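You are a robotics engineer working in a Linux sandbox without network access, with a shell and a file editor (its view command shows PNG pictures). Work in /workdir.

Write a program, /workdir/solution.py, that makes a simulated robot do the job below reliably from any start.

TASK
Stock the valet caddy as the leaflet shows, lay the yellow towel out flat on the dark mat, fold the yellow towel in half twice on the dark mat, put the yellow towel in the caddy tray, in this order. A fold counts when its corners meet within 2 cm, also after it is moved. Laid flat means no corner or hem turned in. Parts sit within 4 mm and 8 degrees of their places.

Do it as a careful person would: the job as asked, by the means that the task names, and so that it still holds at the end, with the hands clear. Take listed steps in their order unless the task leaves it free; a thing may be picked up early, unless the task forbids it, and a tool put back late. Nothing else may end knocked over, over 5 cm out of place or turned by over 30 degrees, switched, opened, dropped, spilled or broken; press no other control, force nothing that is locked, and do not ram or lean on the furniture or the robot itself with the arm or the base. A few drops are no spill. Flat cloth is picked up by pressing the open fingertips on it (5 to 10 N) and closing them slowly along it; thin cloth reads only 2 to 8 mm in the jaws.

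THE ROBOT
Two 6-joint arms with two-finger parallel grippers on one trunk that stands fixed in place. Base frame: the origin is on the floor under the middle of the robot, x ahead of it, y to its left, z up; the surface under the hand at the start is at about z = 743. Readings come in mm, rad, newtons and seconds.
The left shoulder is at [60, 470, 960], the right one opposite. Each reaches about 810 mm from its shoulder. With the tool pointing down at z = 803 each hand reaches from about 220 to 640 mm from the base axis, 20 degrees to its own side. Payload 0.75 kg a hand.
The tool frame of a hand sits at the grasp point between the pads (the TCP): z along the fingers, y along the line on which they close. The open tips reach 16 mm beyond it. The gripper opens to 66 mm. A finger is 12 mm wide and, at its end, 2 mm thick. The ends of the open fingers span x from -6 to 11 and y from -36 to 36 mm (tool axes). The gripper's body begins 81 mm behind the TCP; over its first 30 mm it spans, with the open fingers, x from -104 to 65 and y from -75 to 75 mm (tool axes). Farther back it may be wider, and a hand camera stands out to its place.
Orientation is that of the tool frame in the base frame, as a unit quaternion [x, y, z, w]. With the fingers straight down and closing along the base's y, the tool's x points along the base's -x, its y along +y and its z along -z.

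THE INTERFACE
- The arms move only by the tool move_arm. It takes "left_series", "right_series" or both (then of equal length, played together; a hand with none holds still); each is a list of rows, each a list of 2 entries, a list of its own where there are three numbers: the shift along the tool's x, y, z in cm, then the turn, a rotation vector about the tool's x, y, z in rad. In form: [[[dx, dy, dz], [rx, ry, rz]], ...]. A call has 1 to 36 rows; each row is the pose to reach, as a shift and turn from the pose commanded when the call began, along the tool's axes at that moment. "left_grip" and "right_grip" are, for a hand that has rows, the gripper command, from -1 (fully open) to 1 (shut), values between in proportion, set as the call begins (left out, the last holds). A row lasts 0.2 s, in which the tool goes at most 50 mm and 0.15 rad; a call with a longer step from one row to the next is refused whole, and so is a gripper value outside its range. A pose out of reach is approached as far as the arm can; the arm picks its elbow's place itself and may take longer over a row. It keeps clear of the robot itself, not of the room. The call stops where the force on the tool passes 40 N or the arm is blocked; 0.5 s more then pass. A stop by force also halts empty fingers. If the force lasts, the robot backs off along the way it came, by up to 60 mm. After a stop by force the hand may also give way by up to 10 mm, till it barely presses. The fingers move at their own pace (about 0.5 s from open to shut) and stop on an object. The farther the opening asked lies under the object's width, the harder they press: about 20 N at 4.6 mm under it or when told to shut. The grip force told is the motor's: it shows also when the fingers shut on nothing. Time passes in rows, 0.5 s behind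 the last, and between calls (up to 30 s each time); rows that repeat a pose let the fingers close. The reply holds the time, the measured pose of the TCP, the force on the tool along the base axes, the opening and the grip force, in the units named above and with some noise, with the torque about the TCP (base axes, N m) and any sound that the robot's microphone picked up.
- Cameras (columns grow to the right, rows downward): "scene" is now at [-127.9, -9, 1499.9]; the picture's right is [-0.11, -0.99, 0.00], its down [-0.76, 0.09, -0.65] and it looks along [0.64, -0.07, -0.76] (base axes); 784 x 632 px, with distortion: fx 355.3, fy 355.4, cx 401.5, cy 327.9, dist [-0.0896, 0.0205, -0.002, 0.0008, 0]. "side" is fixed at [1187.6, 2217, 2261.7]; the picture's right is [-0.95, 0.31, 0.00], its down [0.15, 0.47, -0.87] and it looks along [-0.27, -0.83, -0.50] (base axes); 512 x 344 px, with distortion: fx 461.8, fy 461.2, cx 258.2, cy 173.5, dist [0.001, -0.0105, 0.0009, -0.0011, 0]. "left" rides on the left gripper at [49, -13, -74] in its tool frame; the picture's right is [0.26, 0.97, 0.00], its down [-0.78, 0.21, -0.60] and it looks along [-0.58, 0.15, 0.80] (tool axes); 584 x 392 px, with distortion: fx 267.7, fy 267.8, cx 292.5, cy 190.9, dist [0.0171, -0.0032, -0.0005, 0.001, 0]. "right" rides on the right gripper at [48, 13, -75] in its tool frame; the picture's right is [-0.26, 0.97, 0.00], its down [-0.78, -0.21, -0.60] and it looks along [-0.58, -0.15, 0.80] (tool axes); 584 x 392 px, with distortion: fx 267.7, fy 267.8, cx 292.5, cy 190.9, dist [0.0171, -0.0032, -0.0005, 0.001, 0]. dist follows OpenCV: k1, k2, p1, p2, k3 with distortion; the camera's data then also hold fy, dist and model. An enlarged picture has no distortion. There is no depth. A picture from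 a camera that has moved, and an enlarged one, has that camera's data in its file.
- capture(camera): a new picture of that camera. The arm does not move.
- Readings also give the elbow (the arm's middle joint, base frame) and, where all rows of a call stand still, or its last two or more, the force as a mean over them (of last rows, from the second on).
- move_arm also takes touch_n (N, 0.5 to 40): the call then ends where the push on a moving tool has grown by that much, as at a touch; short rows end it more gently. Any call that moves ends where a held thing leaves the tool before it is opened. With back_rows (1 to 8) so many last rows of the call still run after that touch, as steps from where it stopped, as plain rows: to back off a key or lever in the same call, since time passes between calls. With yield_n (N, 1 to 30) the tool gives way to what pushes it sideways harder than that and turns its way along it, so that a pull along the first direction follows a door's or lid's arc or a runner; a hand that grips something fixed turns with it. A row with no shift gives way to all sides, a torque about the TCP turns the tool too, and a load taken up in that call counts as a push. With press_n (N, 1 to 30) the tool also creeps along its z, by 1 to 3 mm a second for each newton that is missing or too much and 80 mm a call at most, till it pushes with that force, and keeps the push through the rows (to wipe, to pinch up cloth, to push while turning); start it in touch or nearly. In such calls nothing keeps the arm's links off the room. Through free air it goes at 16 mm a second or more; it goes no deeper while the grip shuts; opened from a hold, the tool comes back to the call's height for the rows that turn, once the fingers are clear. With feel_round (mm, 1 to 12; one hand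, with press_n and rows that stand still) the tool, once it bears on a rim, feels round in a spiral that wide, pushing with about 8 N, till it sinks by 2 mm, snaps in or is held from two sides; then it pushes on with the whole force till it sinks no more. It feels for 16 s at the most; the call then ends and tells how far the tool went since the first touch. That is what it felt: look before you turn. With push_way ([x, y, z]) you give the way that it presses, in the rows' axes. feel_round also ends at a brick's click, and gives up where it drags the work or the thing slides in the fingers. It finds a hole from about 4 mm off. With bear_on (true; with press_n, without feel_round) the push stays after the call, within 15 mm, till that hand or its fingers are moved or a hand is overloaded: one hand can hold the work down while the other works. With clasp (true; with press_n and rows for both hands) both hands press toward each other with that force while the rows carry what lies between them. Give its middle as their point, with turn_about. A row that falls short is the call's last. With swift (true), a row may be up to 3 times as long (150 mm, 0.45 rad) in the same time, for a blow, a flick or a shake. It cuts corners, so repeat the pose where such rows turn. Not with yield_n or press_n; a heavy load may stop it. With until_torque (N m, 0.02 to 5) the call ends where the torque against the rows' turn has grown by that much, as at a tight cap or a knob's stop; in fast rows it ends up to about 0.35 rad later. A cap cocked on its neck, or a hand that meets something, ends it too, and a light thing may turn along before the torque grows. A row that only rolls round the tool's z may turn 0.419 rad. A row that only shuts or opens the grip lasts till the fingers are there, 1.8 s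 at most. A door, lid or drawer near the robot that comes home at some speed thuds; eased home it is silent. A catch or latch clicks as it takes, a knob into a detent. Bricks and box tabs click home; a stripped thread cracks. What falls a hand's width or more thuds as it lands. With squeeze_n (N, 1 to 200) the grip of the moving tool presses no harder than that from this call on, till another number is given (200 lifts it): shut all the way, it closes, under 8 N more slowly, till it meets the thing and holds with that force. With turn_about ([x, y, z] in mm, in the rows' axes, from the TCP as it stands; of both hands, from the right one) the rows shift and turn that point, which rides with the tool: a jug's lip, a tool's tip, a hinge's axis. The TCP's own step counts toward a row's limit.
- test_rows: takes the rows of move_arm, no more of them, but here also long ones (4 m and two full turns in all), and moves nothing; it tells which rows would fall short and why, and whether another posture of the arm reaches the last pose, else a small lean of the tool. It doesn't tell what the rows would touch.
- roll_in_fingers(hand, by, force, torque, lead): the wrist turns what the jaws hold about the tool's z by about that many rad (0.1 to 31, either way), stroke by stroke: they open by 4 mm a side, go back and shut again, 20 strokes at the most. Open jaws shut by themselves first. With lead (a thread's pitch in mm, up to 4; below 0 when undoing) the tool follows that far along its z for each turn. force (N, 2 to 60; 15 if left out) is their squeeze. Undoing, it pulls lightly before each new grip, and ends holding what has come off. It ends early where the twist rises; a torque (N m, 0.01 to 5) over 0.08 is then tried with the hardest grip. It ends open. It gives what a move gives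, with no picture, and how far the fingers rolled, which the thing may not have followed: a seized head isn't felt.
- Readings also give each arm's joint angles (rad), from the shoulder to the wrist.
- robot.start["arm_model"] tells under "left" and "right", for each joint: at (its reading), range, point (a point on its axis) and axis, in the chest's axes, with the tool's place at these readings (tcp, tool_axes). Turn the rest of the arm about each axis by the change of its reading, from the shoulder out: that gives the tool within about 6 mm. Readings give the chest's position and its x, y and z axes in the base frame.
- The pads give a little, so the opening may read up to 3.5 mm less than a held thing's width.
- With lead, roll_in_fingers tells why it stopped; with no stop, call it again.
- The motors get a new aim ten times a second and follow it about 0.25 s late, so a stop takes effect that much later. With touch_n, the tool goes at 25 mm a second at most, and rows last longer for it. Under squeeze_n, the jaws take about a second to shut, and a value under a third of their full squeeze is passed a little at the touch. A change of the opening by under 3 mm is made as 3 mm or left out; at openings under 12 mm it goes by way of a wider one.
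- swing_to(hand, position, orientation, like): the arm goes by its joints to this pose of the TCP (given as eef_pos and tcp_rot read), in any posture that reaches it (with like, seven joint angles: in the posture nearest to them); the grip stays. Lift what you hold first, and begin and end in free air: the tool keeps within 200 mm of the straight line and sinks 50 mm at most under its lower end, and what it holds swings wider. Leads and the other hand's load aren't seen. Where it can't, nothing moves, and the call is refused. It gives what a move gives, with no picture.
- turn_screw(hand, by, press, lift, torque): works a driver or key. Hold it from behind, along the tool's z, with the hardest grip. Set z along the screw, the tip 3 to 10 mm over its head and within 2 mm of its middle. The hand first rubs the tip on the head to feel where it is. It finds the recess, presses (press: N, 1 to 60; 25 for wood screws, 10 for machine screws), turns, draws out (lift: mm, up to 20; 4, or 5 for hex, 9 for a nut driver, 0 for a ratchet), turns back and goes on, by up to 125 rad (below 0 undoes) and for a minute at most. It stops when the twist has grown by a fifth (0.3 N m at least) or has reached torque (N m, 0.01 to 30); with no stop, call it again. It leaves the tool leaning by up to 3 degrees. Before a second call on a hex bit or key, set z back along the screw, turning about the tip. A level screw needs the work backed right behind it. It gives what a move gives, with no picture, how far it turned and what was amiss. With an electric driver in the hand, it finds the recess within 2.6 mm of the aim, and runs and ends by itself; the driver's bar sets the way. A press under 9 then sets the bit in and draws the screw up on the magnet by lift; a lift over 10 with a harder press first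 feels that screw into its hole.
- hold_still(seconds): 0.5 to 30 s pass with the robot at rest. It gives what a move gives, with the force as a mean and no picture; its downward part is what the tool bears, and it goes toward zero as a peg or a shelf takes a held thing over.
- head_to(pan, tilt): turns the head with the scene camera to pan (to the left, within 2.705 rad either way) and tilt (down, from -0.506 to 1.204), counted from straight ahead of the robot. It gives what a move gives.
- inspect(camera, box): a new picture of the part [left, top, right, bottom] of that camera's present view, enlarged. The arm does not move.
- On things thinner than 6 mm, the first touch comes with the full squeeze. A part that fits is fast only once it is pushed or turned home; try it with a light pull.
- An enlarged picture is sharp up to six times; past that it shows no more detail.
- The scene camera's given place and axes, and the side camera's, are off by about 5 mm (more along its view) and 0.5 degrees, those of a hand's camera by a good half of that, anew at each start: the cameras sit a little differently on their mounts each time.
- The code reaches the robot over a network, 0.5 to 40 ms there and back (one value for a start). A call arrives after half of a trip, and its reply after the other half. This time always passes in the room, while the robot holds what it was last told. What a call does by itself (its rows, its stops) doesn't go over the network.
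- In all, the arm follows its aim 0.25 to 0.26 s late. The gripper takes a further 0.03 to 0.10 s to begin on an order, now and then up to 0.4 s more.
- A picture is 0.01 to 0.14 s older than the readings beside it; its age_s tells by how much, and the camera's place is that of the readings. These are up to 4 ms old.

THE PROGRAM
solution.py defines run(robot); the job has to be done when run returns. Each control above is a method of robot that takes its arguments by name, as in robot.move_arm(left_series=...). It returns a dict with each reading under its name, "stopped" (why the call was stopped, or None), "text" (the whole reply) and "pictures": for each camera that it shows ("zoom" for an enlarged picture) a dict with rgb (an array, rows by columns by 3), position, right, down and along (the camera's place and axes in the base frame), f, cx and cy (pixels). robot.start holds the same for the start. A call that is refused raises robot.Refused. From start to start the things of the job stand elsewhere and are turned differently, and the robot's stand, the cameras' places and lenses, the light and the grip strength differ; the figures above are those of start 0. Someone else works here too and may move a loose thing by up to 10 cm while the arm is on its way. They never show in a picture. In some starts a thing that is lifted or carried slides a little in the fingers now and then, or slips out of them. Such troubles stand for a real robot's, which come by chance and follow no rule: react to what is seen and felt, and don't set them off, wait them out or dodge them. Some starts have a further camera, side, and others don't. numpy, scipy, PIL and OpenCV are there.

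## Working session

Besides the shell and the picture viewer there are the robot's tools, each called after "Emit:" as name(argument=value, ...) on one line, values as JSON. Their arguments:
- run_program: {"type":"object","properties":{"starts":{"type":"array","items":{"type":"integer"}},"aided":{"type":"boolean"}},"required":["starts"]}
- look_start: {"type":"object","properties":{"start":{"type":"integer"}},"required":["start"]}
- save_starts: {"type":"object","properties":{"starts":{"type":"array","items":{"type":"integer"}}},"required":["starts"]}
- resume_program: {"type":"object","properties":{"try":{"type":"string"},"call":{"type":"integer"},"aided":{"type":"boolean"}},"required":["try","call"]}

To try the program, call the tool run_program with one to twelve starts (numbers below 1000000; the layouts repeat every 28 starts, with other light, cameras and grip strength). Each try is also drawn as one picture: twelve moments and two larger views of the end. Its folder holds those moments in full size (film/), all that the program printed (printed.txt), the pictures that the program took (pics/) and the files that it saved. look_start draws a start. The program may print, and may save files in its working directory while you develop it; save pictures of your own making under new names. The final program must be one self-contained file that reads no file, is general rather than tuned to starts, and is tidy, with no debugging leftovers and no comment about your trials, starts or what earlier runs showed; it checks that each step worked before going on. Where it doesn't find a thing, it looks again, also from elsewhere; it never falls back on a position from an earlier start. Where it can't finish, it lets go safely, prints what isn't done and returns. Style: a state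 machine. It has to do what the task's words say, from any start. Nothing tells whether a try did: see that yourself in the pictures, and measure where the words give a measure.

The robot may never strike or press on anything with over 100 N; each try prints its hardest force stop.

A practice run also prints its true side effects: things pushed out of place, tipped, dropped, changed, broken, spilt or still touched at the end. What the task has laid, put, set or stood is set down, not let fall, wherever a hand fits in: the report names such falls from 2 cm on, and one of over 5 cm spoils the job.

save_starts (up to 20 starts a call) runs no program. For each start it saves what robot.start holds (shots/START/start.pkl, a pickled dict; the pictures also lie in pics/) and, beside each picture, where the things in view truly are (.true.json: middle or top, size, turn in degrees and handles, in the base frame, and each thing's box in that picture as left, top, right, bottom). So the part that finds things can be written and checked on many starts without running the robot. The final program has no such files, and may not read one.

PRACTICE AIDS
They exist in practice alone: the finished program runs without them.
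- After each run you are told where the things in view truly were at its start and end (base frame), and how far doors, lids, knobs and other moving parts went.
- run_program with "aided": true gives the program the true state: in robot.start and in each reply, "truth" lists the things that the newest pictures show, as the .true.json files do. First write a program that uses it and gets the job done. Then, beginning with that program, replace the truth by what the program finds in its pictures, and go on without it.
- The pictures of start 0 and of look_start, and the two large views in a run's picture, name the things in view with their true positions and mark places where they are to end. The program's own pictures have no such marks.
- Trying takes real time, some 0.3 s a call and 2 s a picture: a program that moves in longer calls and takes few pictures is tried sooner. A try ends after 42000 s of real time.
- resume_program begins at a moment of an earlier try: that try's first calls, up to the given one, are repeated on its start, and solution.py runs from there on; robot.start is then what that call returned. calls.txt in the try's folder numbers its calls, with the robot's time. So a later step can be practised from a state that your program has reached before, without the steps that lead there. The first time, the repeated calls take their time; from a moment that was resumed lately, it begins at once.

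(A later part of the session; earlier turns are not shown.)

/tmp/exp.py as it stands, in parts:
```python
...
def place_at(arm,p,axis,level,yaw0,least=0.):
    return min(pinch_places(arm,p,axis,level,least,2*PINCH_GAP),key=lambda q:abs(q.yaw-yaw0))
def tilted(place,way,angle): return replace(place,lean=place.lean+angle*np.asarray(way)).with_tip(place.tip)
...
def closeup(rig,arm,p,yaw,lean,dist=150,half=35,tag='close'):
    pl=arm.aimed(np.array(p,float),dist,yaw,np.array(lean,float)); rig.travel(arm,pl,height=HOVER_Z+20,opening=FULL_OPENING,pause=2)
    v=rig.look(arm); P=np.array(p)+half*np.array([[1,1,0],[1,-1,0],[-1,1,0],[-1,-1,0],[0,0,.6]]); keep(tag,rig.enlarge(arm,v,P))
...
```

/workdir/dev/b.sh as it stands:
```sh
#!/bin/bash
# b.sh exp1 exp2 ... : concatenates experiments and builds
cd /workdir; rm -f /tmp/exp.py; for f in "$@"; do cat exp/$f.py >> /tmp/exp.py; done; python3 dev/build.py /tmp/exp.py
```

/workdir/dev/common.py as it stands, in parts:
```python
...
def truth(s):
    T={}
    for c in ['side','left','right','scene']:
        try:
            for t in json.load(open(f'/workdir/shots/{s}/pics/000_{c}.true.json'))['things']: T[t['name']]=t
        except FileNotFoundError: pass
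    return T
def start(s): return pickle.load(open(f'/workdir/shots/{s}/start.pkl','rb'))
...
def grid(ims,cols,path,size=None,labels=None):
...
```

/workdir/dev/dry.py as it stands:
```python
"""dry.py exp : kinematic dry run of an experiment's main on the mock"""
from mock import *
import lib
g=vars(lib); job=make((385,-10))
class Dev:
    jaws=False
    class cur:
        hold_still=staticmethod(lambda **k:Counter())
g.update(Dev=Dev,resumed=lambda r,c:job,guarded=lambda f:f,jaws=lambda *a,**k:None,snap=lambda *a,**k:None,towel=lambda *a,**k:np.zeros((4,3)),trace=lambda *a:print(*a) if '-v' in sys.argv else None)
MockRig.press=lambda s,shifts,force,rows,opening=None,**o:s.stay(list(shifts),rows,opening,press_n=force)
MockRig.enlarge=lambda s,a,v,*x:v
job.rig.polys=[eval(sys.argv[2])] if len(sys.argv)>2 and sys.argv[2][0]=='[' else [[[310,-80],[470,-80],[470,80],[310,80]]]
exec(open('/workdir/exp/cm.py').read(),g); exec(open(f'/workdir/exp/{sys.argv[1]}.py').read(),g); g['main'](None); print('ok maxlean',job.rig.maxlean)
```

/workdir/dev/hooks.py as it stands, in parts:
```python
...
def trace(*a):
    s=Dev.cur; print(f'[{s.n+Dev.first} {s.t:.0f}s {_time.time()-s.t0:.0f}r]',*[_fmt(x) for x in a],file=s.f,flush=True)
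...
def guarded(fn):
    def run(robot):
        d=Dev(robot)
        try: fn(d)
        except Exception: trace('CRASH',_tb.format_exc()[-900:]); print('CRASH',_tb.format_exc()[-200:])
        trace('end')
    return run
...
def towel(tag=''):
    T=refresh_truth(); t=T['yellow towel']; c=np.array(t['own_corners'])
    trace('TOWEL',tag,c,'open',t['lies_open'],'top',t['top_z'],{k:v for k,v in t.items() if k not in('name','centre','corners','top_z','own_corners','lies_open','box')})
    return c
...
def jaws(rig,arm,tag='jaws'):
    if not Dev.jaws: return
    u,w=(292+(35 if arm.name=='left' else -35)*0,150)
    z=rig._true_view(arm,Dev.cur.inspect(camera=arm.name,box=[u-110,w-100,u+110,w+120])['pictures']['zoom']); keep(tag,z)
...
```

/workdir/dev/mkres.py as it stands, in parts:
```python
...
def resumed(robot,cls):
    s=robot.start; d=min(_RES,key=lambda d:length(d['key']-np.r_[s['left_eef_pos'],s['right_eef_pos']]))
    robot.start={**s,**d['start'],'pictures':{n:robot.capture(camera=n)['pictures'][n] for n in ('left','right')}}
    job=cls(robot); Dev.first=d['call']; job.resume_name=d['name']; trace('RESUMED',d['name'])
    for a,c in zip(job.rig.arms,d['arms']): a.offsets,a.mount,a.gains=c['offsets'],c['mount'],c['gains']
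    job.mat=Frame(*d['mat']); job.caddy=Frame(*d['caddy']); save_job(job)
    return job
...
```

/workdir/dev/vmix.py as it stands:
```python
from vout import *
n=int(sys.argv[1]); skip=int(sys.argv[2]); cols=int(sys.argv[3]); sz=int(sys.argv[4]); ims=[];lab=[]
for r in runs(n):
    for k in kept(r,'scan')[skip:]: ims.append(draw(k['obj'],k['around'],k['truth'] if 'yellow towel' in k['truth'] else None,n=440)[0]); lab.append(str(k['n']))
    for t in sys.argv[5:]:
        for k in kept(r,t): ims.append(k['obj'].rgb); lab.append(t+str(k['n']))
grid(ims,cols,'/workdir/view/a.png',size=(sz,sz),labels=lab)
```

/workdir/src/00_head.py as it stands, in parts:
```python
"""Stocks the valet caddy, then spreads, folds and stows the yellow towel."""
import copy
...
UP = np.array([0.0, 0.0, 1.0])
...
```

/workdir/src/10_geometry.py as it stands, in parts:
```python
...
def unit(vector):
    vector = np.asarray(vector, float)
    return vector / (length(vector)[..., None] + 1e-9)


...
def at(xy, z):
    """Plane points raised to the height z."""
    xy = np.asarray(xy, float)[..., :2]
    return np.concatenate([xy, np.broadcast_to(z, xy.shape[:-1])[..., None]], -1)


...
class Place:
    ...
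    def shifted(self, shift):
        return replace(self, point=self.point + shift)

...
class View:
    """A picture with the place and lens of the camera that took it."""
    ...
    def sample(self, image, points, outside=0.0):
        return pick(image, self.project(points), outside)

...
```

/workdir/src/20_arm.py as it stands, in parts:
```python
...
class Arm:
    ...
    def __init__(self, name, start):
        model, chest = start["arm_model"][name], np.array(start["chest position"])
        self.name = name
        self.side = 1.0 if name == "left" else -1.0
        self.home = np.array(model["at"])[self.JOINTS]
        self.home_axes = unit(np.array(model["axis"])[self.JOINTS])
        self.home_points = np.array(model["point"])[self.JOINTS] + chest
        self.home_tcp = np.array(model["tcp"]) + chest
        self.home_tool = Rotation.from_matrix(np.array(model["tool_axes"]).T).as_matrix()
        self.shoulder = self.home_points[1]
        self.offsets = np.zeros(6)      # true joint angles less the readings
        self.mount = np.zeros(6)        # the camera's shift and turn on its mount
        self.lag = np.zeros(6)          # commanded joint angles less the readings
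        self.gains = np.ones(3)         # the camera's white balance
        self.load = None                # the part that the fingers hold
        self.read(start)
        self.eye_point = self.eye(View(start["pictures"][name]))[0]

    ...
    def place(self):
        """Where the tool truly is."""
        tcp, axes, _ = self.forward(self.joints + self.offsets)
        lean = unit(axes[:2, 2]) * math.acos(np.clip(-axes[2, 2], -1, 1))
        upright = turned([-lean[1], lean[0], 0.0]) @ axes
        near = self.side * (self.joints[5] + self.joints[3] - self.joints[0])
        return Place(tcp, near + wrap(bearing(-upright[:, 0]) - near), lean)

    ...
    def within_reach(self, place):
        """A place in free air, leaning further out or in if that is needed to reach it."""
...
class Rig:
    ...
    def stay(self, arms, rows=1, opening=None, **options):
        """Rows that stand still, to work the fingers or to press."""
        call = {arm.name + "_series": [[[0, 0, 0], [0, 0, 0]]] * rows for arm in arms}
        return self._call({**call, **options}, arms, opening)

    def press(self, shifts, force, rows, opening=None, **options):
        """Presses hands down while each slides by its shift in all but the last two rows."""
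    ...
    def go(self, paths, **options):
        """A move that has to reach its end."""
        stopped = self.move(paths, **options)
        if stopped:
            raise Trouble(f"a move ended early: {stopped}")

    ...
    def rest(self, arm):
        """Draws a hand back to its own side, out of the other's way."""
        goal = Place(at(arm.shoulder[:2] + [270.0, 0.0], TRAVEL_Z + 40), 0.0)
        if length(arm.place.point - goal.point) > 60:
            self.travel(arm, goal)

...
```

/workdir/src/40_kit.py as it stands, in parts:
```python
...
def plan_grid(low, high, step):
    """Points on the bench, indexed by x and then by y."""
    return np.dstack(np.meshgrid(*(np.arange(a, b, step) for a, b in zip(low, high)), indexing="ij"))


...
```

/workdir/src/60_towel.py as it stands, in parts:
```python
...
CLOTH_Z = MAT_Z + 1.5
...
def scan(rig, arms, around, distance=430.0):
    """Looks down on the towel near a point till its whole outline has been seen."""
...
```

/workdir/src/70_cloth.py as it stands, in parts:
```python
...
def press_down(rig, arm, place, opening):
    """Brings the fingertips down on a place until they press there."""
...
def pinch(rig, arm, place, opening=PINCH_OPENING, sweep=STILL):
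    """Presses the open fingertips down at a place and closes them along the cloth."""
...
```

View /workdir/view/a.png

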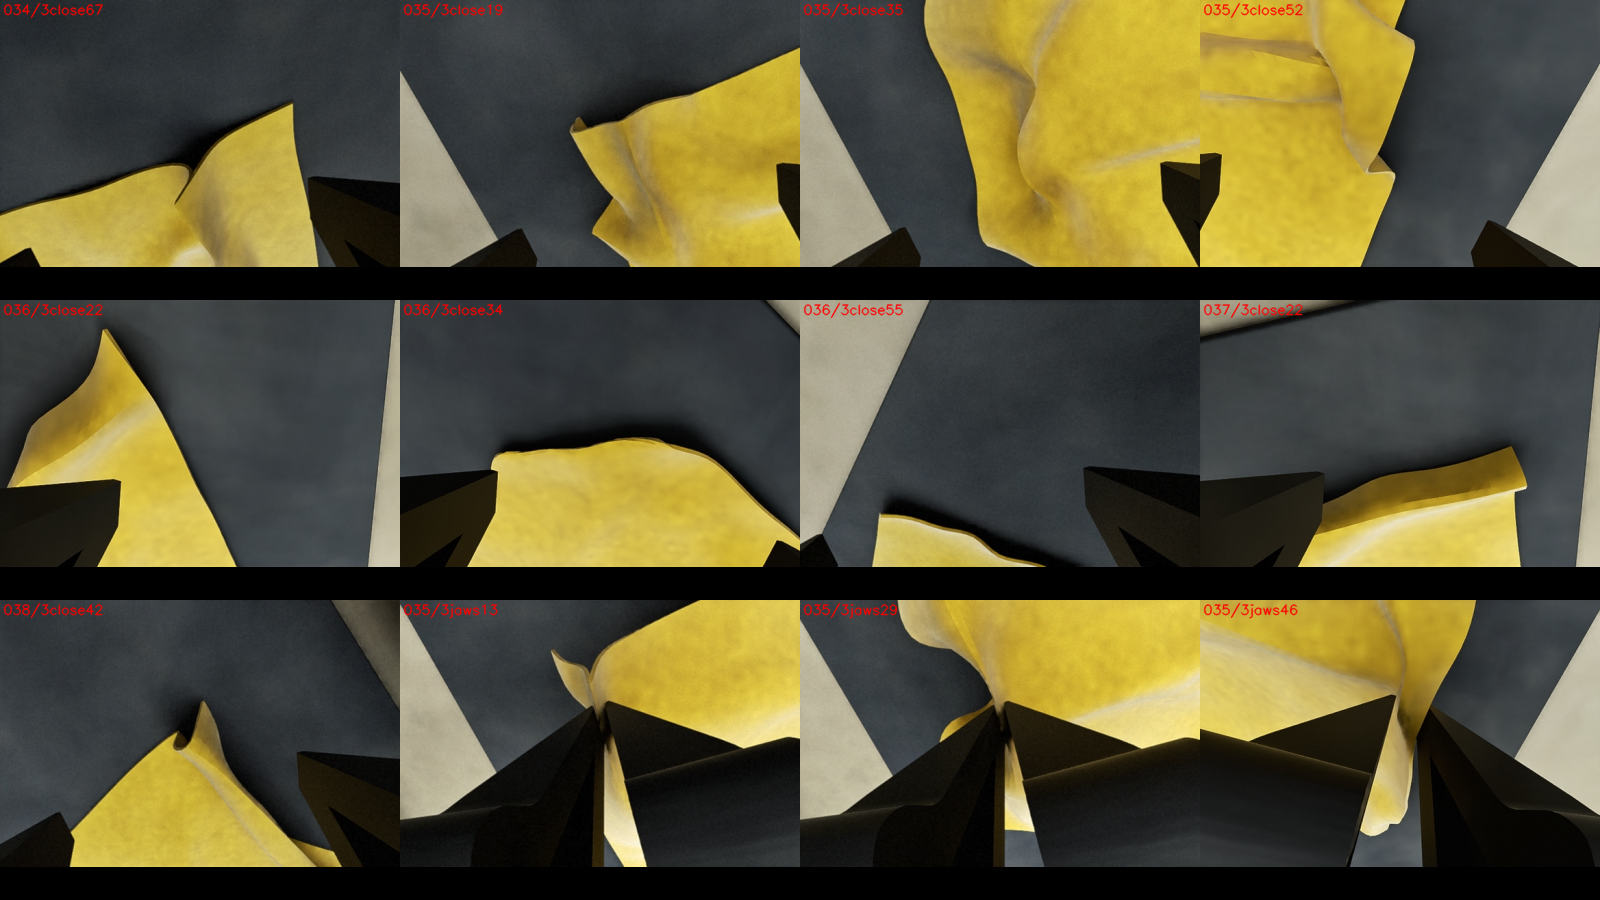

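```bash
cd /workdir && for r in 033 037; do echo "== $r"; sed -n '/^def main/,$p' runs/${r}_start3/solution.py | cut -c1-300; done; grep -v "down \|pressed" runs/033_start3/log.txt | cut -c1-170 | head -20; sed -n '/^def stroke/,/^def main/p' runs/037_start3/solution.py | cut -c1-250
```

```text
== 033
def main(robot):
    job=resumed(robot,Job); rig=job.rig; L,R=rig.arms; rig.rest(R)
    pl=place_at(L,np.array([538,140.]),Y,CLOTH_Z,0.); press_down(rig,L,pl,0.); jaws(rig,L); unpinch(rig,L); towel('a')
    closeup(rig,L,[542,146,750],-2.0,[0.1,-0.45],140,32)
    rig.rest(L)
    pl=place_at(R,np.array([552,-122.]),Y,CLOTH_Z,0.); press_down(rig,R,pl,0.); unpinch(rig,R); towel('b')
    closeup(rig,R,[552,-135,750],2.4,[0.1,0.45],140,32)
    pl=place_at(R,np.array([268,-126.]),Y,CLOTH_Z,0.); press_down(rig,R,pl,48.); rig.press(R,PRESS,rows=7,opening=2.5,squeeze_n=200); trace('w',R.width,Dev.cur.hold_still(seconds=0.5)['right_grip_force'])
    p0=R.place; rig.go({R:p0.shifted(40*UP)},speed=60,pause=5); trace('w',R.width,Dev.cur.hold_still(seconds=3)['right_grip_force']); jaws(rig,R); towel('up')
    rig.go({R:p0.shifted(3*UP)},speed=40,pause=1); unpinch(rig,R); towel('c')
    closeup(rig,R,[268,-135,750],1.2,[0,0.4],140,32)
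run=guarded(main)
== 037
def main(robot):
    job=resumed(robot,Job); rig=job.rig; L,R=rig.arms
    pin(rig,R,[510,-115],1.57)
    stroke(rig,L,[530,105],[0.09,1],100,-1.5,24.); towel('a'); closeup(rig,L,[545,160,750],-2.0,[0.1,-0.45],140,36)
    rig.go({R:R.place.shifted(70*UP)}); rig.rest(R)
    pin(rig,L,[515,125],-1.57)
    stroke(rig,R,[541,-95],[0.12,-1],90,1.7,24.); towel('c'); closeup(rig,R,[552,-140,750],2.4,[0.1,0.45],140,36)
    rig.go({L:L.place.shifted(70*UP)}); scan(rig,rig.arms,np.array([400.,0])); towel('end')
run=guarded(main)
[524 805s 1r] RESUMED 025_start3:522
[524 805s 1r] SAVED job
[533 820s 34r] opened [538.9,130.0,745.4] 61.60 [-1.3,-3.4,9.4]
[535 822s 38r] TOWEL a [[546.0,176.0,744.0],[572.0,-118.0,754.0],[262.0,-156.0,744.0],[269.0,140.0,746.0]] open 0.91 top 770.00 {}
[548 849s 83r] opened [558.2,-131.9,746.5] 61.00 [6.5,1.6,9.8]
[550 851s 88r] TOWEL b [[546.0,176.0,744.0],[576.0,-114.0,747.0],[270.0,-159.0,744.0],[270.0,140.0,745.0]] open 0.90 top 770.00 {}
[560 872s 117r]    ! move_arm stopped in row 2 (right hand): the held thing left the tool; the commanded pose is now the measured one
[561 873s 121r] w 2.20 0.10
[563 879s 137r] w 2.40 0.10
[565 879s 139r] TOWEL up [[540.0,176.0,745.0],[575.0,-116.0,748.0],[266.0,-149.0,773.0],[265.0,128.0,750.0]] open 0.89 top 798.00 {}
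[568 885s 158r] opened [270.1,-130.3,745.0] 60.50 [3.6,-3.6,9.9]
[570 886s 162r] TOWEL c [[540.0,176.0,745.0],[575.0,-116.0,748.0],[264.0,-154.0,744.0],[265.0,128.0,750.0]] open 0.89 top 768.00 {}
[573 891s 167r] end
def stroke(rig,arm,p,way,dist,yaw,op=16.,force=4.):
    way=unit(way); pl=place_at(arm,np.array(p,float),across(way),CLOTH_Z,yaw)
    press_down(rig,arm,pl,op); r=rig.press(arm,force,rows=12,shift=dist*way); trace('stroked',r,arm.place.tip,arm.force); rig.go({arm:arm.within_reach(arm.place.shifted(60*UP))},speed=80)
def pin(rig,arm,p,yaw):
    pl=place_at(arm,np.array(p,float),across(heading(yaw)),CLOTH_Z,yaw); press_down(rig,arm,pl,40.); rig.press(arm,14.,rows=8,bear_on=True)
def main(robot):
```

```bash
cd /workdir/dev && cat common.py | head -30 && cat > vheap.py <<'E'
from lib import *
ims=[];lab=[]
for s in range(28):
    st=start(s); T=truth(s); t=T['yellow towel'] if isinstance(T,dict) else [x for x in T if x['name']=='yellow towel'][0]
    v=View(st['pictures']['scene']); c=np.array(t['centre'][:2]); n=300; low=np.round(c)-n//2
    g=at(plan_grid(low,low+n,1.0),748.); im=np.ascontiguousarray(v.sample(v.rgb,g).astype(np.uint8)[::-1,::-1])
    px=lambda p:(int(round(n-1-(p[1]-low[1]))),int(round(n-1-(p[0]-low[0]))))
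    for i,p in enumerate(t['own_corners']): cv2.circle(im,px(p),4,(255,0,255),1); cv2.putText(im,'%d:%d'%(i,p[2]-740),px(np.array(p)+[8,-8,0]),0,0.45,(0,0,255),1,cv2.LINE_AA)
    ims.append(im); lab.append('%d o%.2f h%d'%(s,t['lies_open'],t['top_z']-740))
grid(ims,7,'/workdir/view/a.png',size=(240,240),labels=lab)
E
python3 vheap.py
```

```text
import pickle, json, glob, os, sys
import numpy as np, cv2
def truth(s):
    T={}
    for c in ['side','left','right','scene']:
        try:
            for t in json.load(open(f'/workdir/shots/{s}/pics/000_{c}.true.json'))['things']: T[t['name']]=t
        except FileNotFoundError: pass
    return T
def start(s): return pickle.load(open(f'/workdir/shots/{s}/start.pkl','rb'))
def loadpic(p):
    p=p.replace('.png','').replace('.json','')
    d=json.load(open(p+'.json'))
    for k in ('position','right','down','along','dist'):
        if k in d: d[k]=np.array(d[k],float)
    d['rgb']=cv2.imread(p+'.png')[:,:,::-1].copy()
    return d
def grid(ims,cols,path,size=None,labels=None):
    if size is None: size=(ims[0].shape[1],ims[0].shape[0])
    out=[]
    for i,im in enumerate(ims):
        if im.ndim==2: im=np.dstack([im]*3)
        k=min(size[0]/im.shape[1],size[1]/im.shape[0])
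        r=cv2.resize(im,(int(im.shape[1]*k),int(im.shape[0]*k)),interpolation=cv2.INTER_AREA if k<1 else cv2.INTER_LINEAR)
        c=np.zeros((size[1],size[0],3),np.uint8); c[:r.shape[0],:r.shape[1]]=r
        if labels is not None: cv2.putText(c,str(labels[i]),(3,14),0,0.45,(255,0,0),1,cv2.LINE_AA)
        out.append(c)
    while len(out)%cols: out.append(np.zeros_like(out[0]))
    cv2.imwrite(path,np.vstack([np.hstack(out[i:i+cols]) for i in range(0,len(out),cols)])[:,:,::-1])
from scipy.spatial.transform import Rotation as Rot
```

View /workdir/view/a.png

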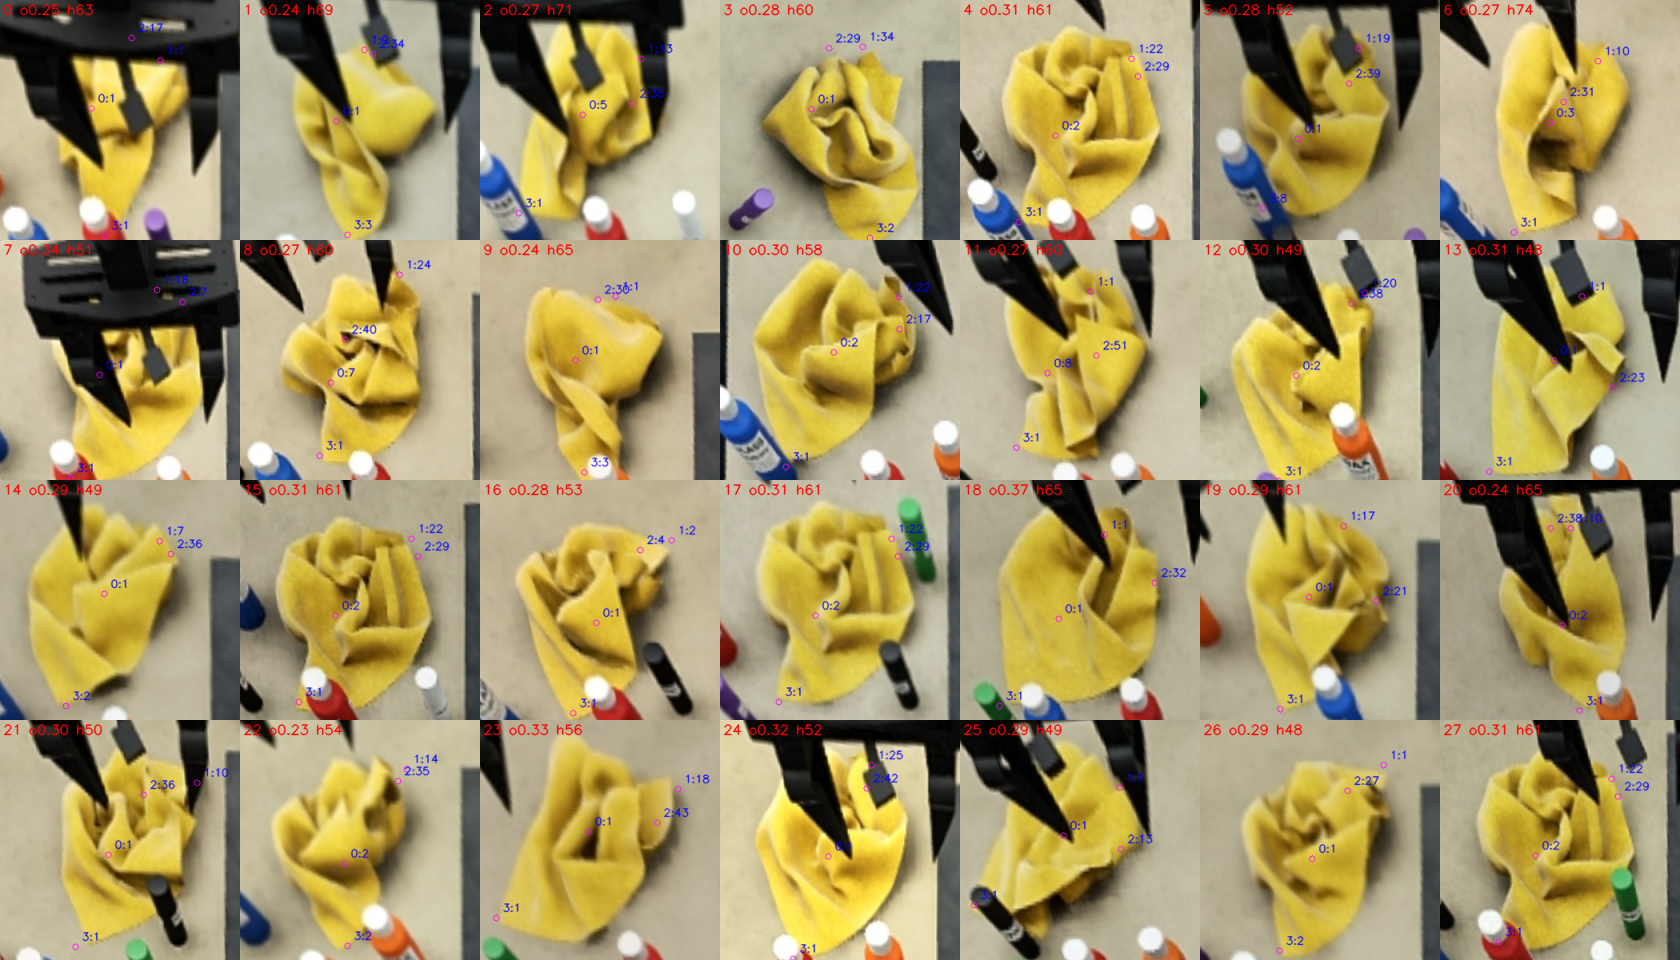

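```bash
cd /workdir && cat > exp/t1.py <<'E'
def iron(rig,arm,p,way,yaw,first=0.,last=66.,bias=0.03,force=8.):
    way=unit(way); pl=tilted(place_at(arm,np.array(p,float),way,CLOTH_Z,yaw),way,bias)
    press_down(rig,arm,pl,first)
    ops=np.linspace(first,last,4)
    for a,b in zip(ops,ops[1:]): rig.press({arm:(b-a)/2*way},force,rows=3,opening=float(b)); trace('  iron',arm.place.tip,arm.width,arm.force)
    jaws(rig,arm)
    rig.go({arm:arm.within_reach(arm.place.shifted(50*UP))},speed=80)
def main(robot):
    job=resumed(robot,Job); rig=job.rig; L,R=rig.arms; rig.rest(L)
    iron(rig,R,[540,-96],[0.1,-1],0.); towel('a'); closeup(rig,R,[552,-140,750],2.4,[0.1,0.45],140,36)
    rig.rest(R)
    iron(rig,L,[530,108],[0.1,1],0.); towel('b'); closeup(rig,L,[542,150,750],-2.0,[0.1,-0.45],140,36)
    iron(rig,L,[298,112],[-1,1],-0.8); towel('c'); closeup(rig,L,[265,140,750],-1.0,[0,-0.3],140,36)
    pinch(rig,L,place_at(L,np.array([400,142.]),X,CLOTH_Z,-1.57)); rig.go({L:L.place.shifted(60*UP)},speed=60); rig.go({L:L.place.shifted(-62*UP)},speed=60); rig.stay([L],3,opening=40.); rig.go({L:L.place.shifted(60*UP)},speed=80)
    closeup(rig,L,[400,145,750],-1.57,[0,-0.3],150,45)
    iron(rig,L,[400,140],X,-1.57,36.,66.,0.); towel('d'); closeup(rig,L,[400,145,750],-1.57,[0,-0.3],150,45)
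    scan(rig,rig.arms,np.array([400.,0])); towel('end')
run=guarded(main)
E
cd dev && python3 mkres.py 025_start3:522 && python3 dry.py t1 2>&1 | tail -5 && cd .. && dev/b.sh res cm t1
```

```text
ok maxlean 0.4609791516178952
```

Emit:
resume_program(try="025_start3", call=522, aided=true)

```text
start 3: the program ran to its end; ended at 929 s after 86 calls; force stops 0; side effects: none; picture: runs/039_start3/film.png
truly, at the start (base frame, mm): valet caddy middle [388.0, -419.0, 760.0], turned -96.0 degrees; glass cleaner bottle middle [223.0, 265.0, 800.0], turned 141.0 degrees; wax bottle middle [310.0, 257.0, 800.0], turned -130.0 degrees; wheel cleaner bottle middle [218.0, 481.0, 800.0], turned -55.0 degrees; touch-up paint stick middle [288.0, 331.0, 782.0], turned -143.0 degrees; lacquer stick middle [192.0, 346.0, 782.0], turned 170.0 degrees; door seal stick middle [320.0, 520.0, 782.0], turned -83.0 degrees; lock oil stick middle [383.0, 431.0, 782.0], turned 105.0 degrees; yellow towel middle [491.0, 307.0, 760.0], its own corners [[504.0, 342.0, 741.0], [582.0, 278.0, 774.0], [580.0, 320.0, 769.0], [343.0, 269.0, 742.0]], 28% lying open; dark mat top [385.0, -10.0, 743.0], turned -90.0 degrees; caddy tray top [329.0, -413.0, 744.0], turned -96.0 degrees
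truly, at the end (base frame, mm): valet caddy middle [388.0, -419.0, 760.0], turned -96.0 degrees; glass cleaner bottle middle [520.0, -364.0, 808.0], turned 83.0 degrees; wax bottle middle [515.0, -432.0, 808.0], turned 149.0 degrees; wheel cleaner bottle middle [507.0, -499.0, 808.0], turned -136.0 degrees; touch-up paint stick middle [463.0, -350.0, 790.0], turned 108.0 degrees; lacquer stick middle [458.0, -399.0, 790.0], turned -147.0 degrees; door seal stick middle [453.0, -451.0, 790.0], turned 128.0 degrees; lock oil stick middle [449.0, -502.0, 790.0], turned -16.0 degrees; yellow towel middle [396.0, 29.0, 746.0], its own corners [[503.0, 196.0, 748.0], [554.0, -110.0, 752.0], [245.0, -125.0, 744.0], [293.0, 175.0, 750.0]], 86% lying open; dark mat top [385.0, -10.0, 743.0], turned -90.0 degrees; caddy tray top [329.0, -413.0, 744.0], turned -96.0 degrees
```

```bash
cd /workdir/dev && grep -v "down \|pressed" ../runs/039_start3/log.txt | cut -c1-150; python3 vmix.py 39 0 4 400 close jaws
```

```text
[524 805s 1r] RESUMED 025_start3:522
[524 805s 1r] SAVED job
[532 820s 19r]   iron [542.6,-101.3,746.9] 21.90 [11.2,9.6,11.4]
[533 822s 22r]   iron [544.7,-109.5,747.5] 44.60 [13.9,13.7,7.7]
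[534 823s 25r]   iron [545.6,-118.9,747.4] 65.90 [14.5,13.1,7.7]
[537 824s 30r] TOWEL a [[551.0,156.0,744.0],[568.0,-131.0,752.0],[256.0,-161.0,744.0],[268.0,140.0,744.0]] open 0.92 top 768.00 {}
[548 847s 55r]   iron [531.5,114.0,745.4] 21.90 [9.6,-9.2,9.9]
[549 848s 57r]   iron [533.8,121.3,745.6] 43.70 [14.5,-13.0,7.4]
[550 850s 60r]   iron [533.8,128.2,745.6] 65.90 [8.9,-10.2,8.4]
[553 851s 63r] TOWEL b [[539.0,174.0,748.0],[568.0,-132.0,752.0],[256.0,-161.0,744.0],[269.0,140.0,745.0]] open 0.92 top 767.00 {}
[563 868s 85r]   iron [296.6,112.4,745.5] 21.90 [6.7,-8.0,6.8]
[564 869s 88r]   iron [292.1,117.2,746.0] 42.90 [8.6,-10.7,9.3]
[565 870s 91r]   iron [286.6,123.7,746.4] 64.80 [10.4,-12.4,10.3]
[568 872s 95r] TOWEL c [[541.0,174.0,744.0],[555.0,-128.0,753.0],[244.0,-140.0,744.0],[250.0,160.0,744.0]] open 0.95 top 768.00 {}
[578 892s 130r]   pinched [0.0,-1.61,1.02] 6.50
[595 915s 179r]   iron [400.8,140.1,745.6] 46.40 [-8.5,7.5,11.5]
[596 916s 182r]   iron [403.3,139.3,745.3] 56.20 [-10.6,9.3,11.5]
[597 917s 186r]   iron [407.4,138.7,745.2] 65.90 [-10.7,7.1,11.6]
[600 919s 191r] TOWEL d [[503.0,196.0,748.0],[554.0,-110.0,752.0],[245.0,-125.0,744.0],[293.0,175.0,750.0]] open 0.86 top 775.00 {}
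[608 929s 203r] TOWEL end [[503.0,196.0,748.0],[554.0,-110.0,752.0],[245.0,-125.0,744.0],[293.0,175.0,750.0]] open 0.86 top 775.00 {}
[608 929s 203r] end
```

View /workdir/view/a.png

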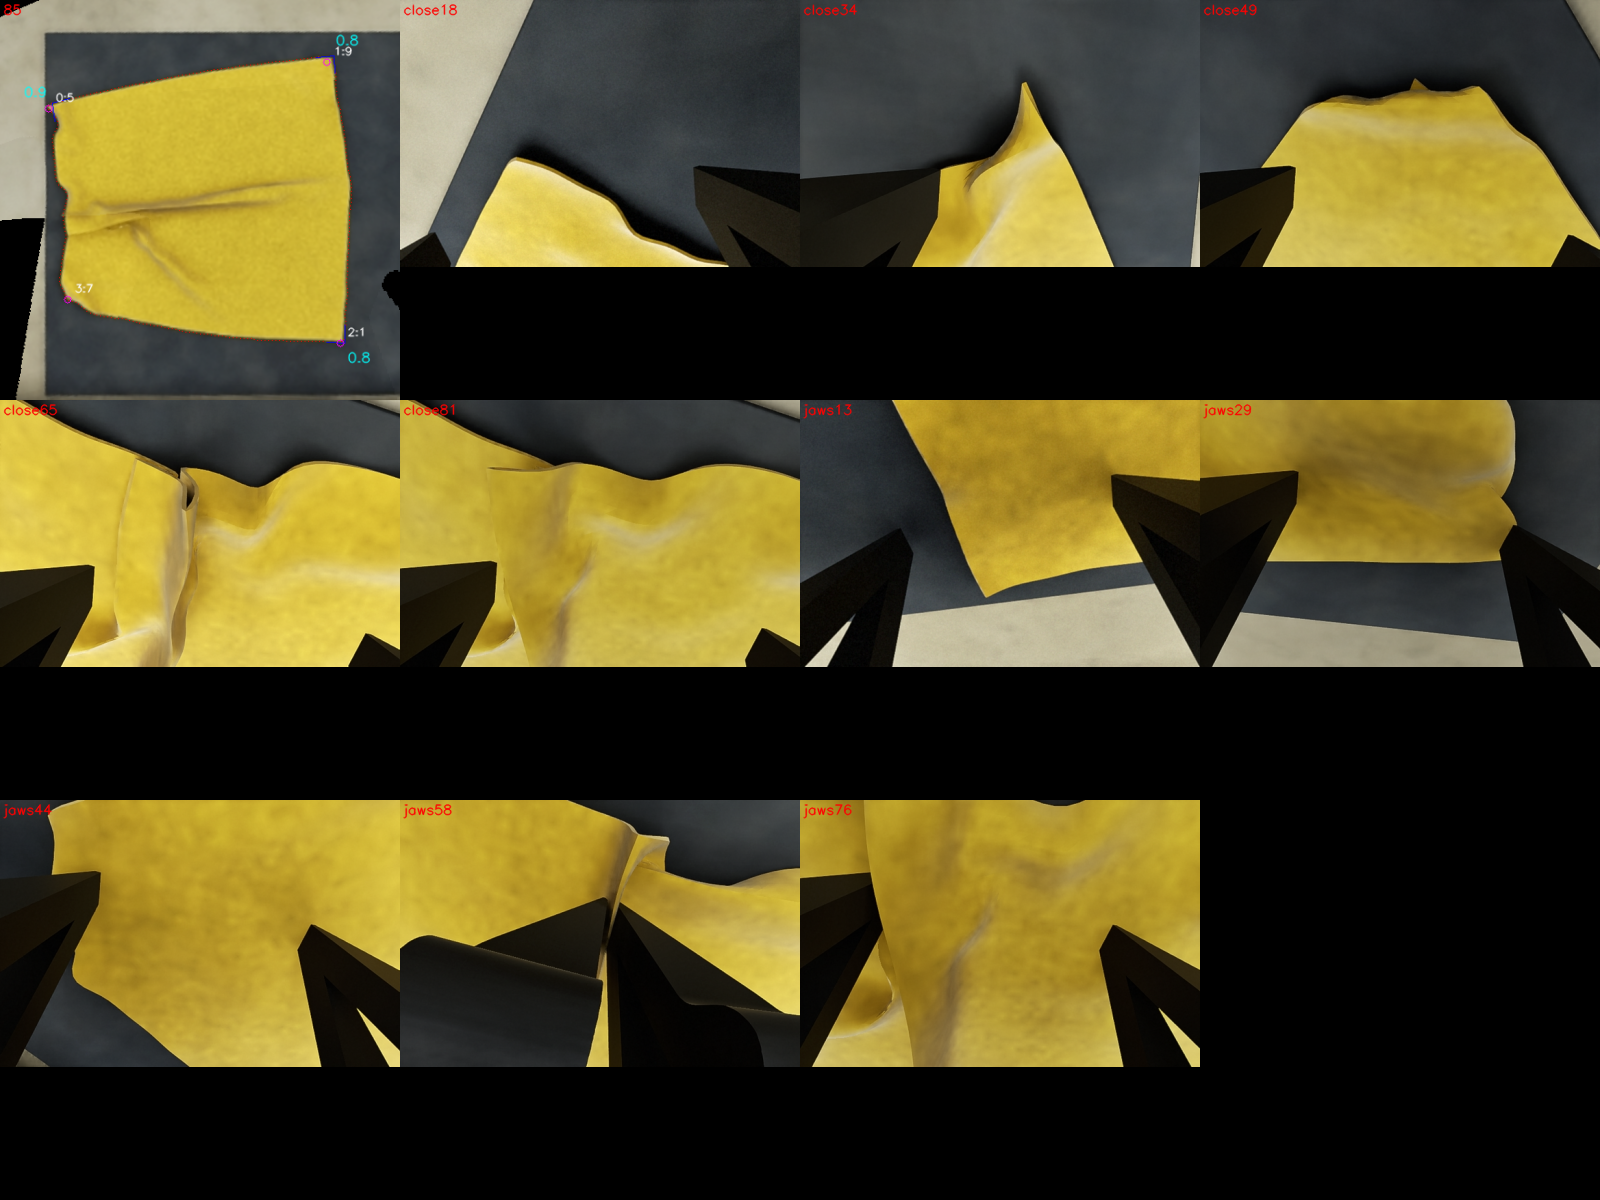

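```bash
cd /workdir && for r in 020 021 022 023 024 025 026; do echo == $r; grep -h "pinched\|TOWEL\|RESUMED" runs/${r}_start3/log.txt | cut -c1-140; done | head -70
```

```text
== 020
[415 621s 1r] RESUMED 019_start3:413
[420 630s 43r] TOWEL  [[400.0,-48.0,870.0],[356.0,-209.0,1025.0],[355.0,-29.0,839.0],[371.0,191.0,1007.0]] open 0.26 top 1045.00 {}
[424 634s 65r] TOWEL  [[407.0,-53.0,883.0],[351.0,-229.0,1027.0],[362.0,-38.0,849.0],[370.0,189.0,1008.0]] open 0.26 top 1047.00 {}
[428 638s 89r] TOWEL  [[399.0,-59.0,893.0],[340.0,-246.0,1033.0],[366.0,-43.0,858.0],[367.0,185.0,1008.0]] open 0.26 top 1050.00 {}
[432 642s 113r] TOWEL  [[400.0,-69.0,905.0],[334.0,-261.0,1037.0],[363.0,-53.0,869.0],[364.0,180.0,1009.0]] open 0.27 top 1052.00 {}
== 021
[387 572s 1r] RESUMED 019_start3:385
[387 572s 1r] == FIND_TOWEL
[392 576s 8r] TOWEL scan [[504.0,342.0,741.0],[582.0,278.0,774.0],[580.0,320.0,769.0],[343.0,269.0,742.0]] open 0.28 top 800.00 {}
[399 588s 36r]   pinched [6.8,-2.2,-0.3] 2.70
== 022
[387 572s 1r] RESUMED 019_start3:385
[387 572s 1r] == FIND_TOWEL
[392 576s 7r] TOWEL scan [[504.0,342.0,741.0],[582.0,278.0,774.0],[580.0,320.0,769.0],[343.0,269.0,742.0]] open 0.28 top 800.00 {}
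[399 590s 33r]   pinched [2.66,0.37,-0.03] 2.40
[404 606s 99r] TOWEL kite [[409.0,128.0,744.0],[340.0,11.0,744.0],[244.0,130.0,744.0],[337.0,394.0,780.0]] open 0.46 top 785.00 {}
[415 627s 174r]   pinched [-4.41,-0.49,2.04] 7.80
[426 640s 228r] TOWEL hang1 [[238.0,-13.0,838.0],[191.0,-169.0,973.0],[231.0,-12.0,821.0],[228.0,205.0,999.0]] open 0.22 top 1015.00 {}
[430 648s 259r] TOWEL triangle [[418.0,-4.0,744.0],[469.0,-165.0,744.0],[364.0,-19.0,744.0],[510.0,213.0,754.0]] open 0.41 top 782.00 {}
[441 669s 336r]   pinched [5.2,-0.2,0.7] 7.80
[451 684s 385r] TOWEL hang2 [[595.0,178.0,778.0],[595.0,-132.0,759.0],[592.0,-148.0,1026.0],[586.0,139.0,1051.0]] open 0.10 top 1058.00 {}
[455 689s 406r] TOWEL laid2 [[532.0,164.0,749.0],[536.0,-148.0,747.0],[261.0,-149.0,762.0],[270.0,138.0,763.0]] open 0.88 top 775.00 {}
[469 711s 437r] TOWEL flat? [[532.0,164.0,749.0],[536.0,-148.0,747.0],[239.0,-146.0,744.0],[263.0,146.0,744.0]] open 0.90 top 768.00 {}
== 023
[471 711s 1r] RESUMED 022_start3:469
[487 743s 47r]   pinched [-0.63,0.93,0.16] 10.80
[500 754s 86r] TOWEL 48 [[525.0,154.0,749.0],[521.0,-162.0,747.0],[238.0,-160.0,744.0],[258.0,134.0,748.0]] open 0.87 top 768.00 {}
[507 766s 115r]   pinched [0.28,1.7,0.42] 1.90
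[520 775s 152r] TOWEL 36 [[525.0,140.0,748.0],[499.0,-174.0,747.0],[238.0,-160.0,744.0],[263.0,130.0,751.0]] open 0.84 top 769.00 {}
[528 792s 204r]   pinched [1.15,4.57,1.42] 0.00
[541 801s 234r] TOWEL 28 [[524.0,140.0,749.0],[498.0,-171.0,747.0],[238.0,-160.0,744.0],[263.0,130.0,751.0]] open 0.84 top 769.00 {}
[548 813s 258r]   pinched [3.74,2.12,0.97] 0.00
[561 821s 279r] TOWEL 22 [[524.0,140.0,749.0],[497.0,-170.0,747.0],[238.0,-160.0,744.0],[263.0,130.0,751.0]] open 0.84 top 769.00 {}
== 024
[471 711s 1r] RESUMED 022_start3:469
[486 737s 39r]   pinched [-1.5,-6.0,-0.0] 2.20
[494 750s 98r]   pinched [-0.91,3.33,1.26] 0.00
== 025
[471 711s 1r] RESUMED 022_start3:469
[486 737s 38r]   pinched [-0.17,-4.75,1.09] 4.60
[494 750s 89r]   pinched [-4.2,7.9,0.9] 1.90
[500 758s 130r] TOWEL hang [[215.0,135.0,1064.0],[211.0,-136.0,1080.0],[178.0,-150.0,770.0],[190.0,149.0,797.0]] open 0.14 top 1080.00 {}
[504 764s 155r] TOWEL laid [[553.0,136.0,754.0],[555.0,-134.0,767.0],[253.0,-159.0,744.0],[269.0,140.0,744.0]] open 0.91 top 770.00 {}
[522 804s 204r] TOWEL flat [[551.0,156.0,744.0],[565.0,-138.0,756.0],[253.0,-159.0,744.0],[269.0,140.0,744.0]] open 0.93 top 768.00 {}
[529 825s 244r]   pinched [1.36,-2.76,0.57] 2.40
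[537 839s 290r]   pinched [4.53,2.75,0.94] 2.20
[540 844s 310r] TOWEL hangf1 [[330.0,138.0,744.0],[297.0,-163.0,760.0],[282.0,-165.0,755.0],[284.0,134.0,777.0]] open 0.16 top 911.00 {}
[543 848s 329r] TOWEL laid [[339.0,139.0,744.0],[310.0,-168.0,744.0],[307.0,-165.0,745.0],[333.0,139.0,764.0]] open 0.43 top 769.00 {}
[551 862s 352r] TOWEL fold1 [[339.0,139.0,744.0],[310.0,-168.0,744.0],[305.0,-165.0,744.0],[331.0,139.0,764.0]] open 0.45 top 768.00 {}
[559 884s 404r]   pinched [5.1,3.2,-1.8] 2.70
[562 889s 420r] TOWEL hangf2 [[382.0,118.0,747.0],[405.0,-94.0,744.0],[318.0,-4.0,765.0],[355.0,41.0,766.0]] open 0.18 top 926.00 {}
[565 893s 436r] TOWEL laid [[404.0,99.0,748.0],[405.0,-94.0,744.0],[326.0,-38.0,744.0],[361.0,6.0,753.0]] open 0.24 top 783.00 {}
[570 898s 447r] TOWEL fold2 [[404.0,100.0,747.0],[405.0,-94.0,744.0],[326.0,-38.0,744.0],[361.0,7.0,751.0]] open 0.26 top 787.00 {}
== 026
[553 862s 1r] RESUMED 025_start3:551
[562 882s 40r]   pinched [3.3,22.3,0.9] 6.20
[565 883s 46r] TOWEL pinched [[339.0,139.0,744.0],[332.0,-164.0,744.0],[315.0,-159.0,768.0],[330.0,138.0,764.0]] open 0.42 top 783.00 {}
[567 885s 54r] TOWEL lift [[339.0,139.0,744.0],[350.0,-140.0,798.0],[315.0,-136.0,821.0],[330.0,137.0,764.0]] open 0.39 top 839.00 {}
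[572 891s 87r] TOWEL over [[339.0,139.0,744.0],[349.0,73.0,774.0],[324.0,160.0,777.0],[329.0,141.0,759.0]] open 0.22 top 803.00 {}
```

```bash
cd /workdir && grep -h "down \|pressed\|pinched\|landed\|opened" runs/038_start3/log.txt runs/039_start3/log.txt | cut -c1-130 | sed 's/^\[[0-9]* [0-9]*s [0-9]*r\]//' | head -48
```

```text
   down [-0.3,2.1,18.2] [-5.8,2.0]
   down [0.9,-1.1,10.7] [-2.81,-0.68]
   down [0.8,-1.43,4.14] [0.28,-3.3]
   pressed [0.72,-1.52,1.24] [0.8,0.6,15.3] [0.44,-3.26]
   pressed [0.49,-1.33,1.34] [1.4,-2.1,8.0] [-2.33,-3.29]
   pinched [-2.16,-2.16,1.15] 2.20
   down [4.9,7.7,29.1] [22.8,45.7]
   down [2.8,10.5,22.1] [35.6,80.6]
   down [2.4,3.8,10.5] [46.6,97.0]
   pressed [-3.1,-13.2,1.1] [2.5,4.8,7.0] [14.5,31.0]
   pressed [-3.2,-14.1,0.9] [2.7,-1.2,11.3] [11.8,28.0]
   pinched [-8.4,-16.8,0.4] 10.50
 landed [284.6,103.1,745.6] [286.7,-123.6,746.3]
 opened [[260.5,102.6,746.1],9.40] [[262.8,-122.8,744.4],8.80]
   down [1.3,-0.1,19.9] [3.25,-2.25]
   down [0.6,-0.7,9.7] [1.33,-4.31]
   down [-0.29,-0.53,2.24] [1.24,-4.08]
   pressed [0.14,-0.31,1.96] [-8.5,-6.9,9.7] [3.23,-3.77]
   down [1.0,-0.8,22.3] [4.8,-5.8]
   down [-1.7,1.2,9.2] [1.12,0.49]
   down [-2.15,1.5,3.15] [-4.7,2.72]
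   pressed [-1.27,0.79,0.46] [-15.6,13.1,10.1] [-0.79,0.57]
   down [0.4,-0.6,19.7] [-1.6,-0.42]
   down [-0.6,0.8,8.8] [-1.14,-0.09]
   down [0.45,-0.74,2.56] [0.63,-3.64]
   pressed [0.69,-1.06,0.77] [-6.2,9.9,12.3] [1.5,-5.5]
   down [0.0,-1.3,18.9] [-6.6,1.0]
   down [0.9,1.0,10.7] [-3.4,-1.58]
   down [-1.11,1.1,3.11] [-7.6,2.8]
   pressed [-1.2,0.71,0.61] [-5.4,4.6,10.8] [-7.6,2.9]
   pinched [0.0,-1.61,1.02] 6.50
   down [1.5,-0.4,22.1] [-2.44,-0.54]
   down [0.7,0.2,10.3] [-2.14,-0.21]
   down [-0.52,0.15,3.03] [-3.37,-1.38]
   pressed [0.07,-0.42,1.13] [-1.2,3.9,12.5] [2.18,-1.32]
   pressed [-0.13,-0.13,1.13] [0.4,-0.1,7.8] [2.16,-1.3]
```

```bash
cd /workdir/dev && python3 -c "
from lib import *
for s in (0,3,7): print(truth(s)['yellow towel'])
print(truth(3)['caddy tray']); print(truth(3)['valet caddy'])
"; ls ../runs/022_start3/film ../runs/022_start3/dbg; python3 vmix.py 22 0 4 400; sed -n 1,40p ../src/40_kit.py | cut -c1-160; cat dry.py | cut -c1-200
```

```text
{'name': 'yellow towel', 'centre': [598.0, 225.0, 760.0], 'corners': [[533.0, 294.0, 757.0], [453.0, 243.0, 741.0], [629.0, 139.0, 747.0], [700.0, 210.0, 757.0]], 'top_z': 803.0, 'own_corners': [[612.0, 260.0, 741.0], [672.0, 174.0, 741.0], [700.0, 210.0, 757.0], [453.0, 243.0, 741.0]], 'lies_open': 0.25, 'box': [266, 295, 323, 349]}
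{'name': 'yellow towel', 'centre': [491.0, 307.0, 760.0], 'corners': [[503.0, 403.0, 742.0], [343.0, 269.0, 742.0], [424.0, 210.0, 747.0], [582.0, 278.0, 774.0]], 'top_z': 800.0, 'own_corners': [[504.0, 342.0, 741.0], [582.0, 278.0, 774.0], [580.0, 320.0, 769.0], [343.0, 269.0, 742.0]], 'lies_open': 0.28, 'box': [225, 391, 352, 476]}
{'name': 'yellow towel', 'centre': [589.0, 223.0, 756.0], 'corners': [[609.0, 316.0, 745.0], [441.0, 284.0, 741.0], [537.0, 137.0, 743.0], [661.0, 144.0, 747.0]], 'top_z': 791.0, 'own_corners': [[570.0, 248.0, 741.0], [676.0, 176.0, 758.0], [661.0, 144.0, 747.0], [441.0, 284.0, 741.0]], 'lies_open': 0.34, 'box': [254, 342, 328, 419]}
{'name': 'caddy tray', 'top': [329.0, -413.0, 744.0], 'size': [192.0, 192.0], 'yaw': -96.0}
{'name': 'valet caddy', 'centre': [388.0, -419.0, 760.0], 'size': [204.0, 322.0, 40.0], 'yaw': -96.0, 'tilt': 0, 'foot_top_z': [740.0, 780.0], 'box': [364, 155, 516, 252]}
../runs/022_start3/dbg:
001_scan.pkl
002_scan.pkl
003_scan.pkl
004_p_hang2.pkl
005_p_end.pkl
006_scan.pkl

../runs/022_start3/film:
00_570s.png
01_576s.png
02_606s.png
03_639s.png
04_640s.png
05_648s.png
06_684s.png
07_684s.png
08_684s.png
09_689s.png
10_711s.png
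11_711s.png
# ---------------------------------------------------------------- seeing the kit

@dataclass(frozen=True)
class Shape:
    """A turned part: its size, and the height above its foot at which it is gripped."""
    height: float
    radius: float
    top_radius: float
    shoulder: float
    cap: float
    grip: float


BOTTLE = Shape(height=120.0, radius=21.0, top_radius=12.3, shoulder=88.0, cap=16.0, grip=76.0)
STICK = Shape(height=85.0, radius=12.0, top_radius=12.0, shoulder=85.0, cap=0.0, grip=65.0)


@dataclass(frozen=True)
class Part:
    name: str
    shape: Shape
    colour: str


PARTS = [Part("glass cleaner bottle", BOTTLE, "blue"), Part("wax bottle", BOTTLE, "orange"),
         Part("wheel cleaner bottle", BOTTLE, "red"), Part("touch-up paint stick", STICK, "black"),
         Part("lacquer stick", STICK, "white"), Part("door seal stick", STICK, "green"),
         Part("lock oil stick", STICK, "purple")]
# Hue and its tolerance in degrees, and the least saturation.
HUES = {"red": (0, 11, 0.5), "orange": (22, 10, 0.55), "yellow": (47, 14, 0.36), "green": (127, 28, 0.25),
        "teal": (188, 14, 0.25), "blue": (220, 14, 0.5), "purple": (270, 22, 0.22)}

# The caddy in its own frame: a block with holes, and the tray toward -y.
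BLOCK_Z, HOLE_Z, TRAY_Z = 780.0, 748.0, 744.0
BLOCK = np.array([[-102.0, 42.0], [102.0, 42.0], [102.0, 161.0], [-102.0, 161.0]])
TRAY_MIDDLE, TRAY_HALF = np.array([0.0, -59.0]), 96.0
HOLES = {BOTTLE: np.array([[x, 126.5] for x in (-68.0, 0.0, 68.0)]),
         STICK: np.array([[x, 67.5] for x in (-76.5, -25.5, 25.5, 76.5)])}
HOLE_PLAY = 2.0

"""dry.py exp : kinematic dry run of an experiment's main on the mock"""
from mock import *
import lib
g=vars(lib); job=make((385,-10))
class Dev:
    jaws=False
    class cur:
        hold_still=staticmethod(lambda **k:Counter())
g.update(Dev=Dev,resumed=lambda r,c:job,guarded=lambda f:f,jaws=lambda *a,**k:None,snap=lambda *a,**k:None,towel=lambda *a,**k:np.zeros((4,3)),trace=lambda *a:print(*a) if '-v' in sys.argv else None)
MockRig.press=lambda s,shifts,force,rows,opening=None,**o:s.stay(list(shifts),rows,opening,press_n=force)
MockRig.enlarge=lambda s,a,v,*x:v
job.rig.polys=[eval(sys.argv[2])] if len(sys.argv)>2 and sys.argv[2][0]=='[' else [[[310,-80],[470,-80],[470,80],[310,80]]]
exec(open('/workdir/exp/cm.py').read(),g); exec(open(f'/workdir/exp/{sys.argv[1]}.py').read(),g); g['main'](None); print('ok maxlean',job.rig.maxlean)
```

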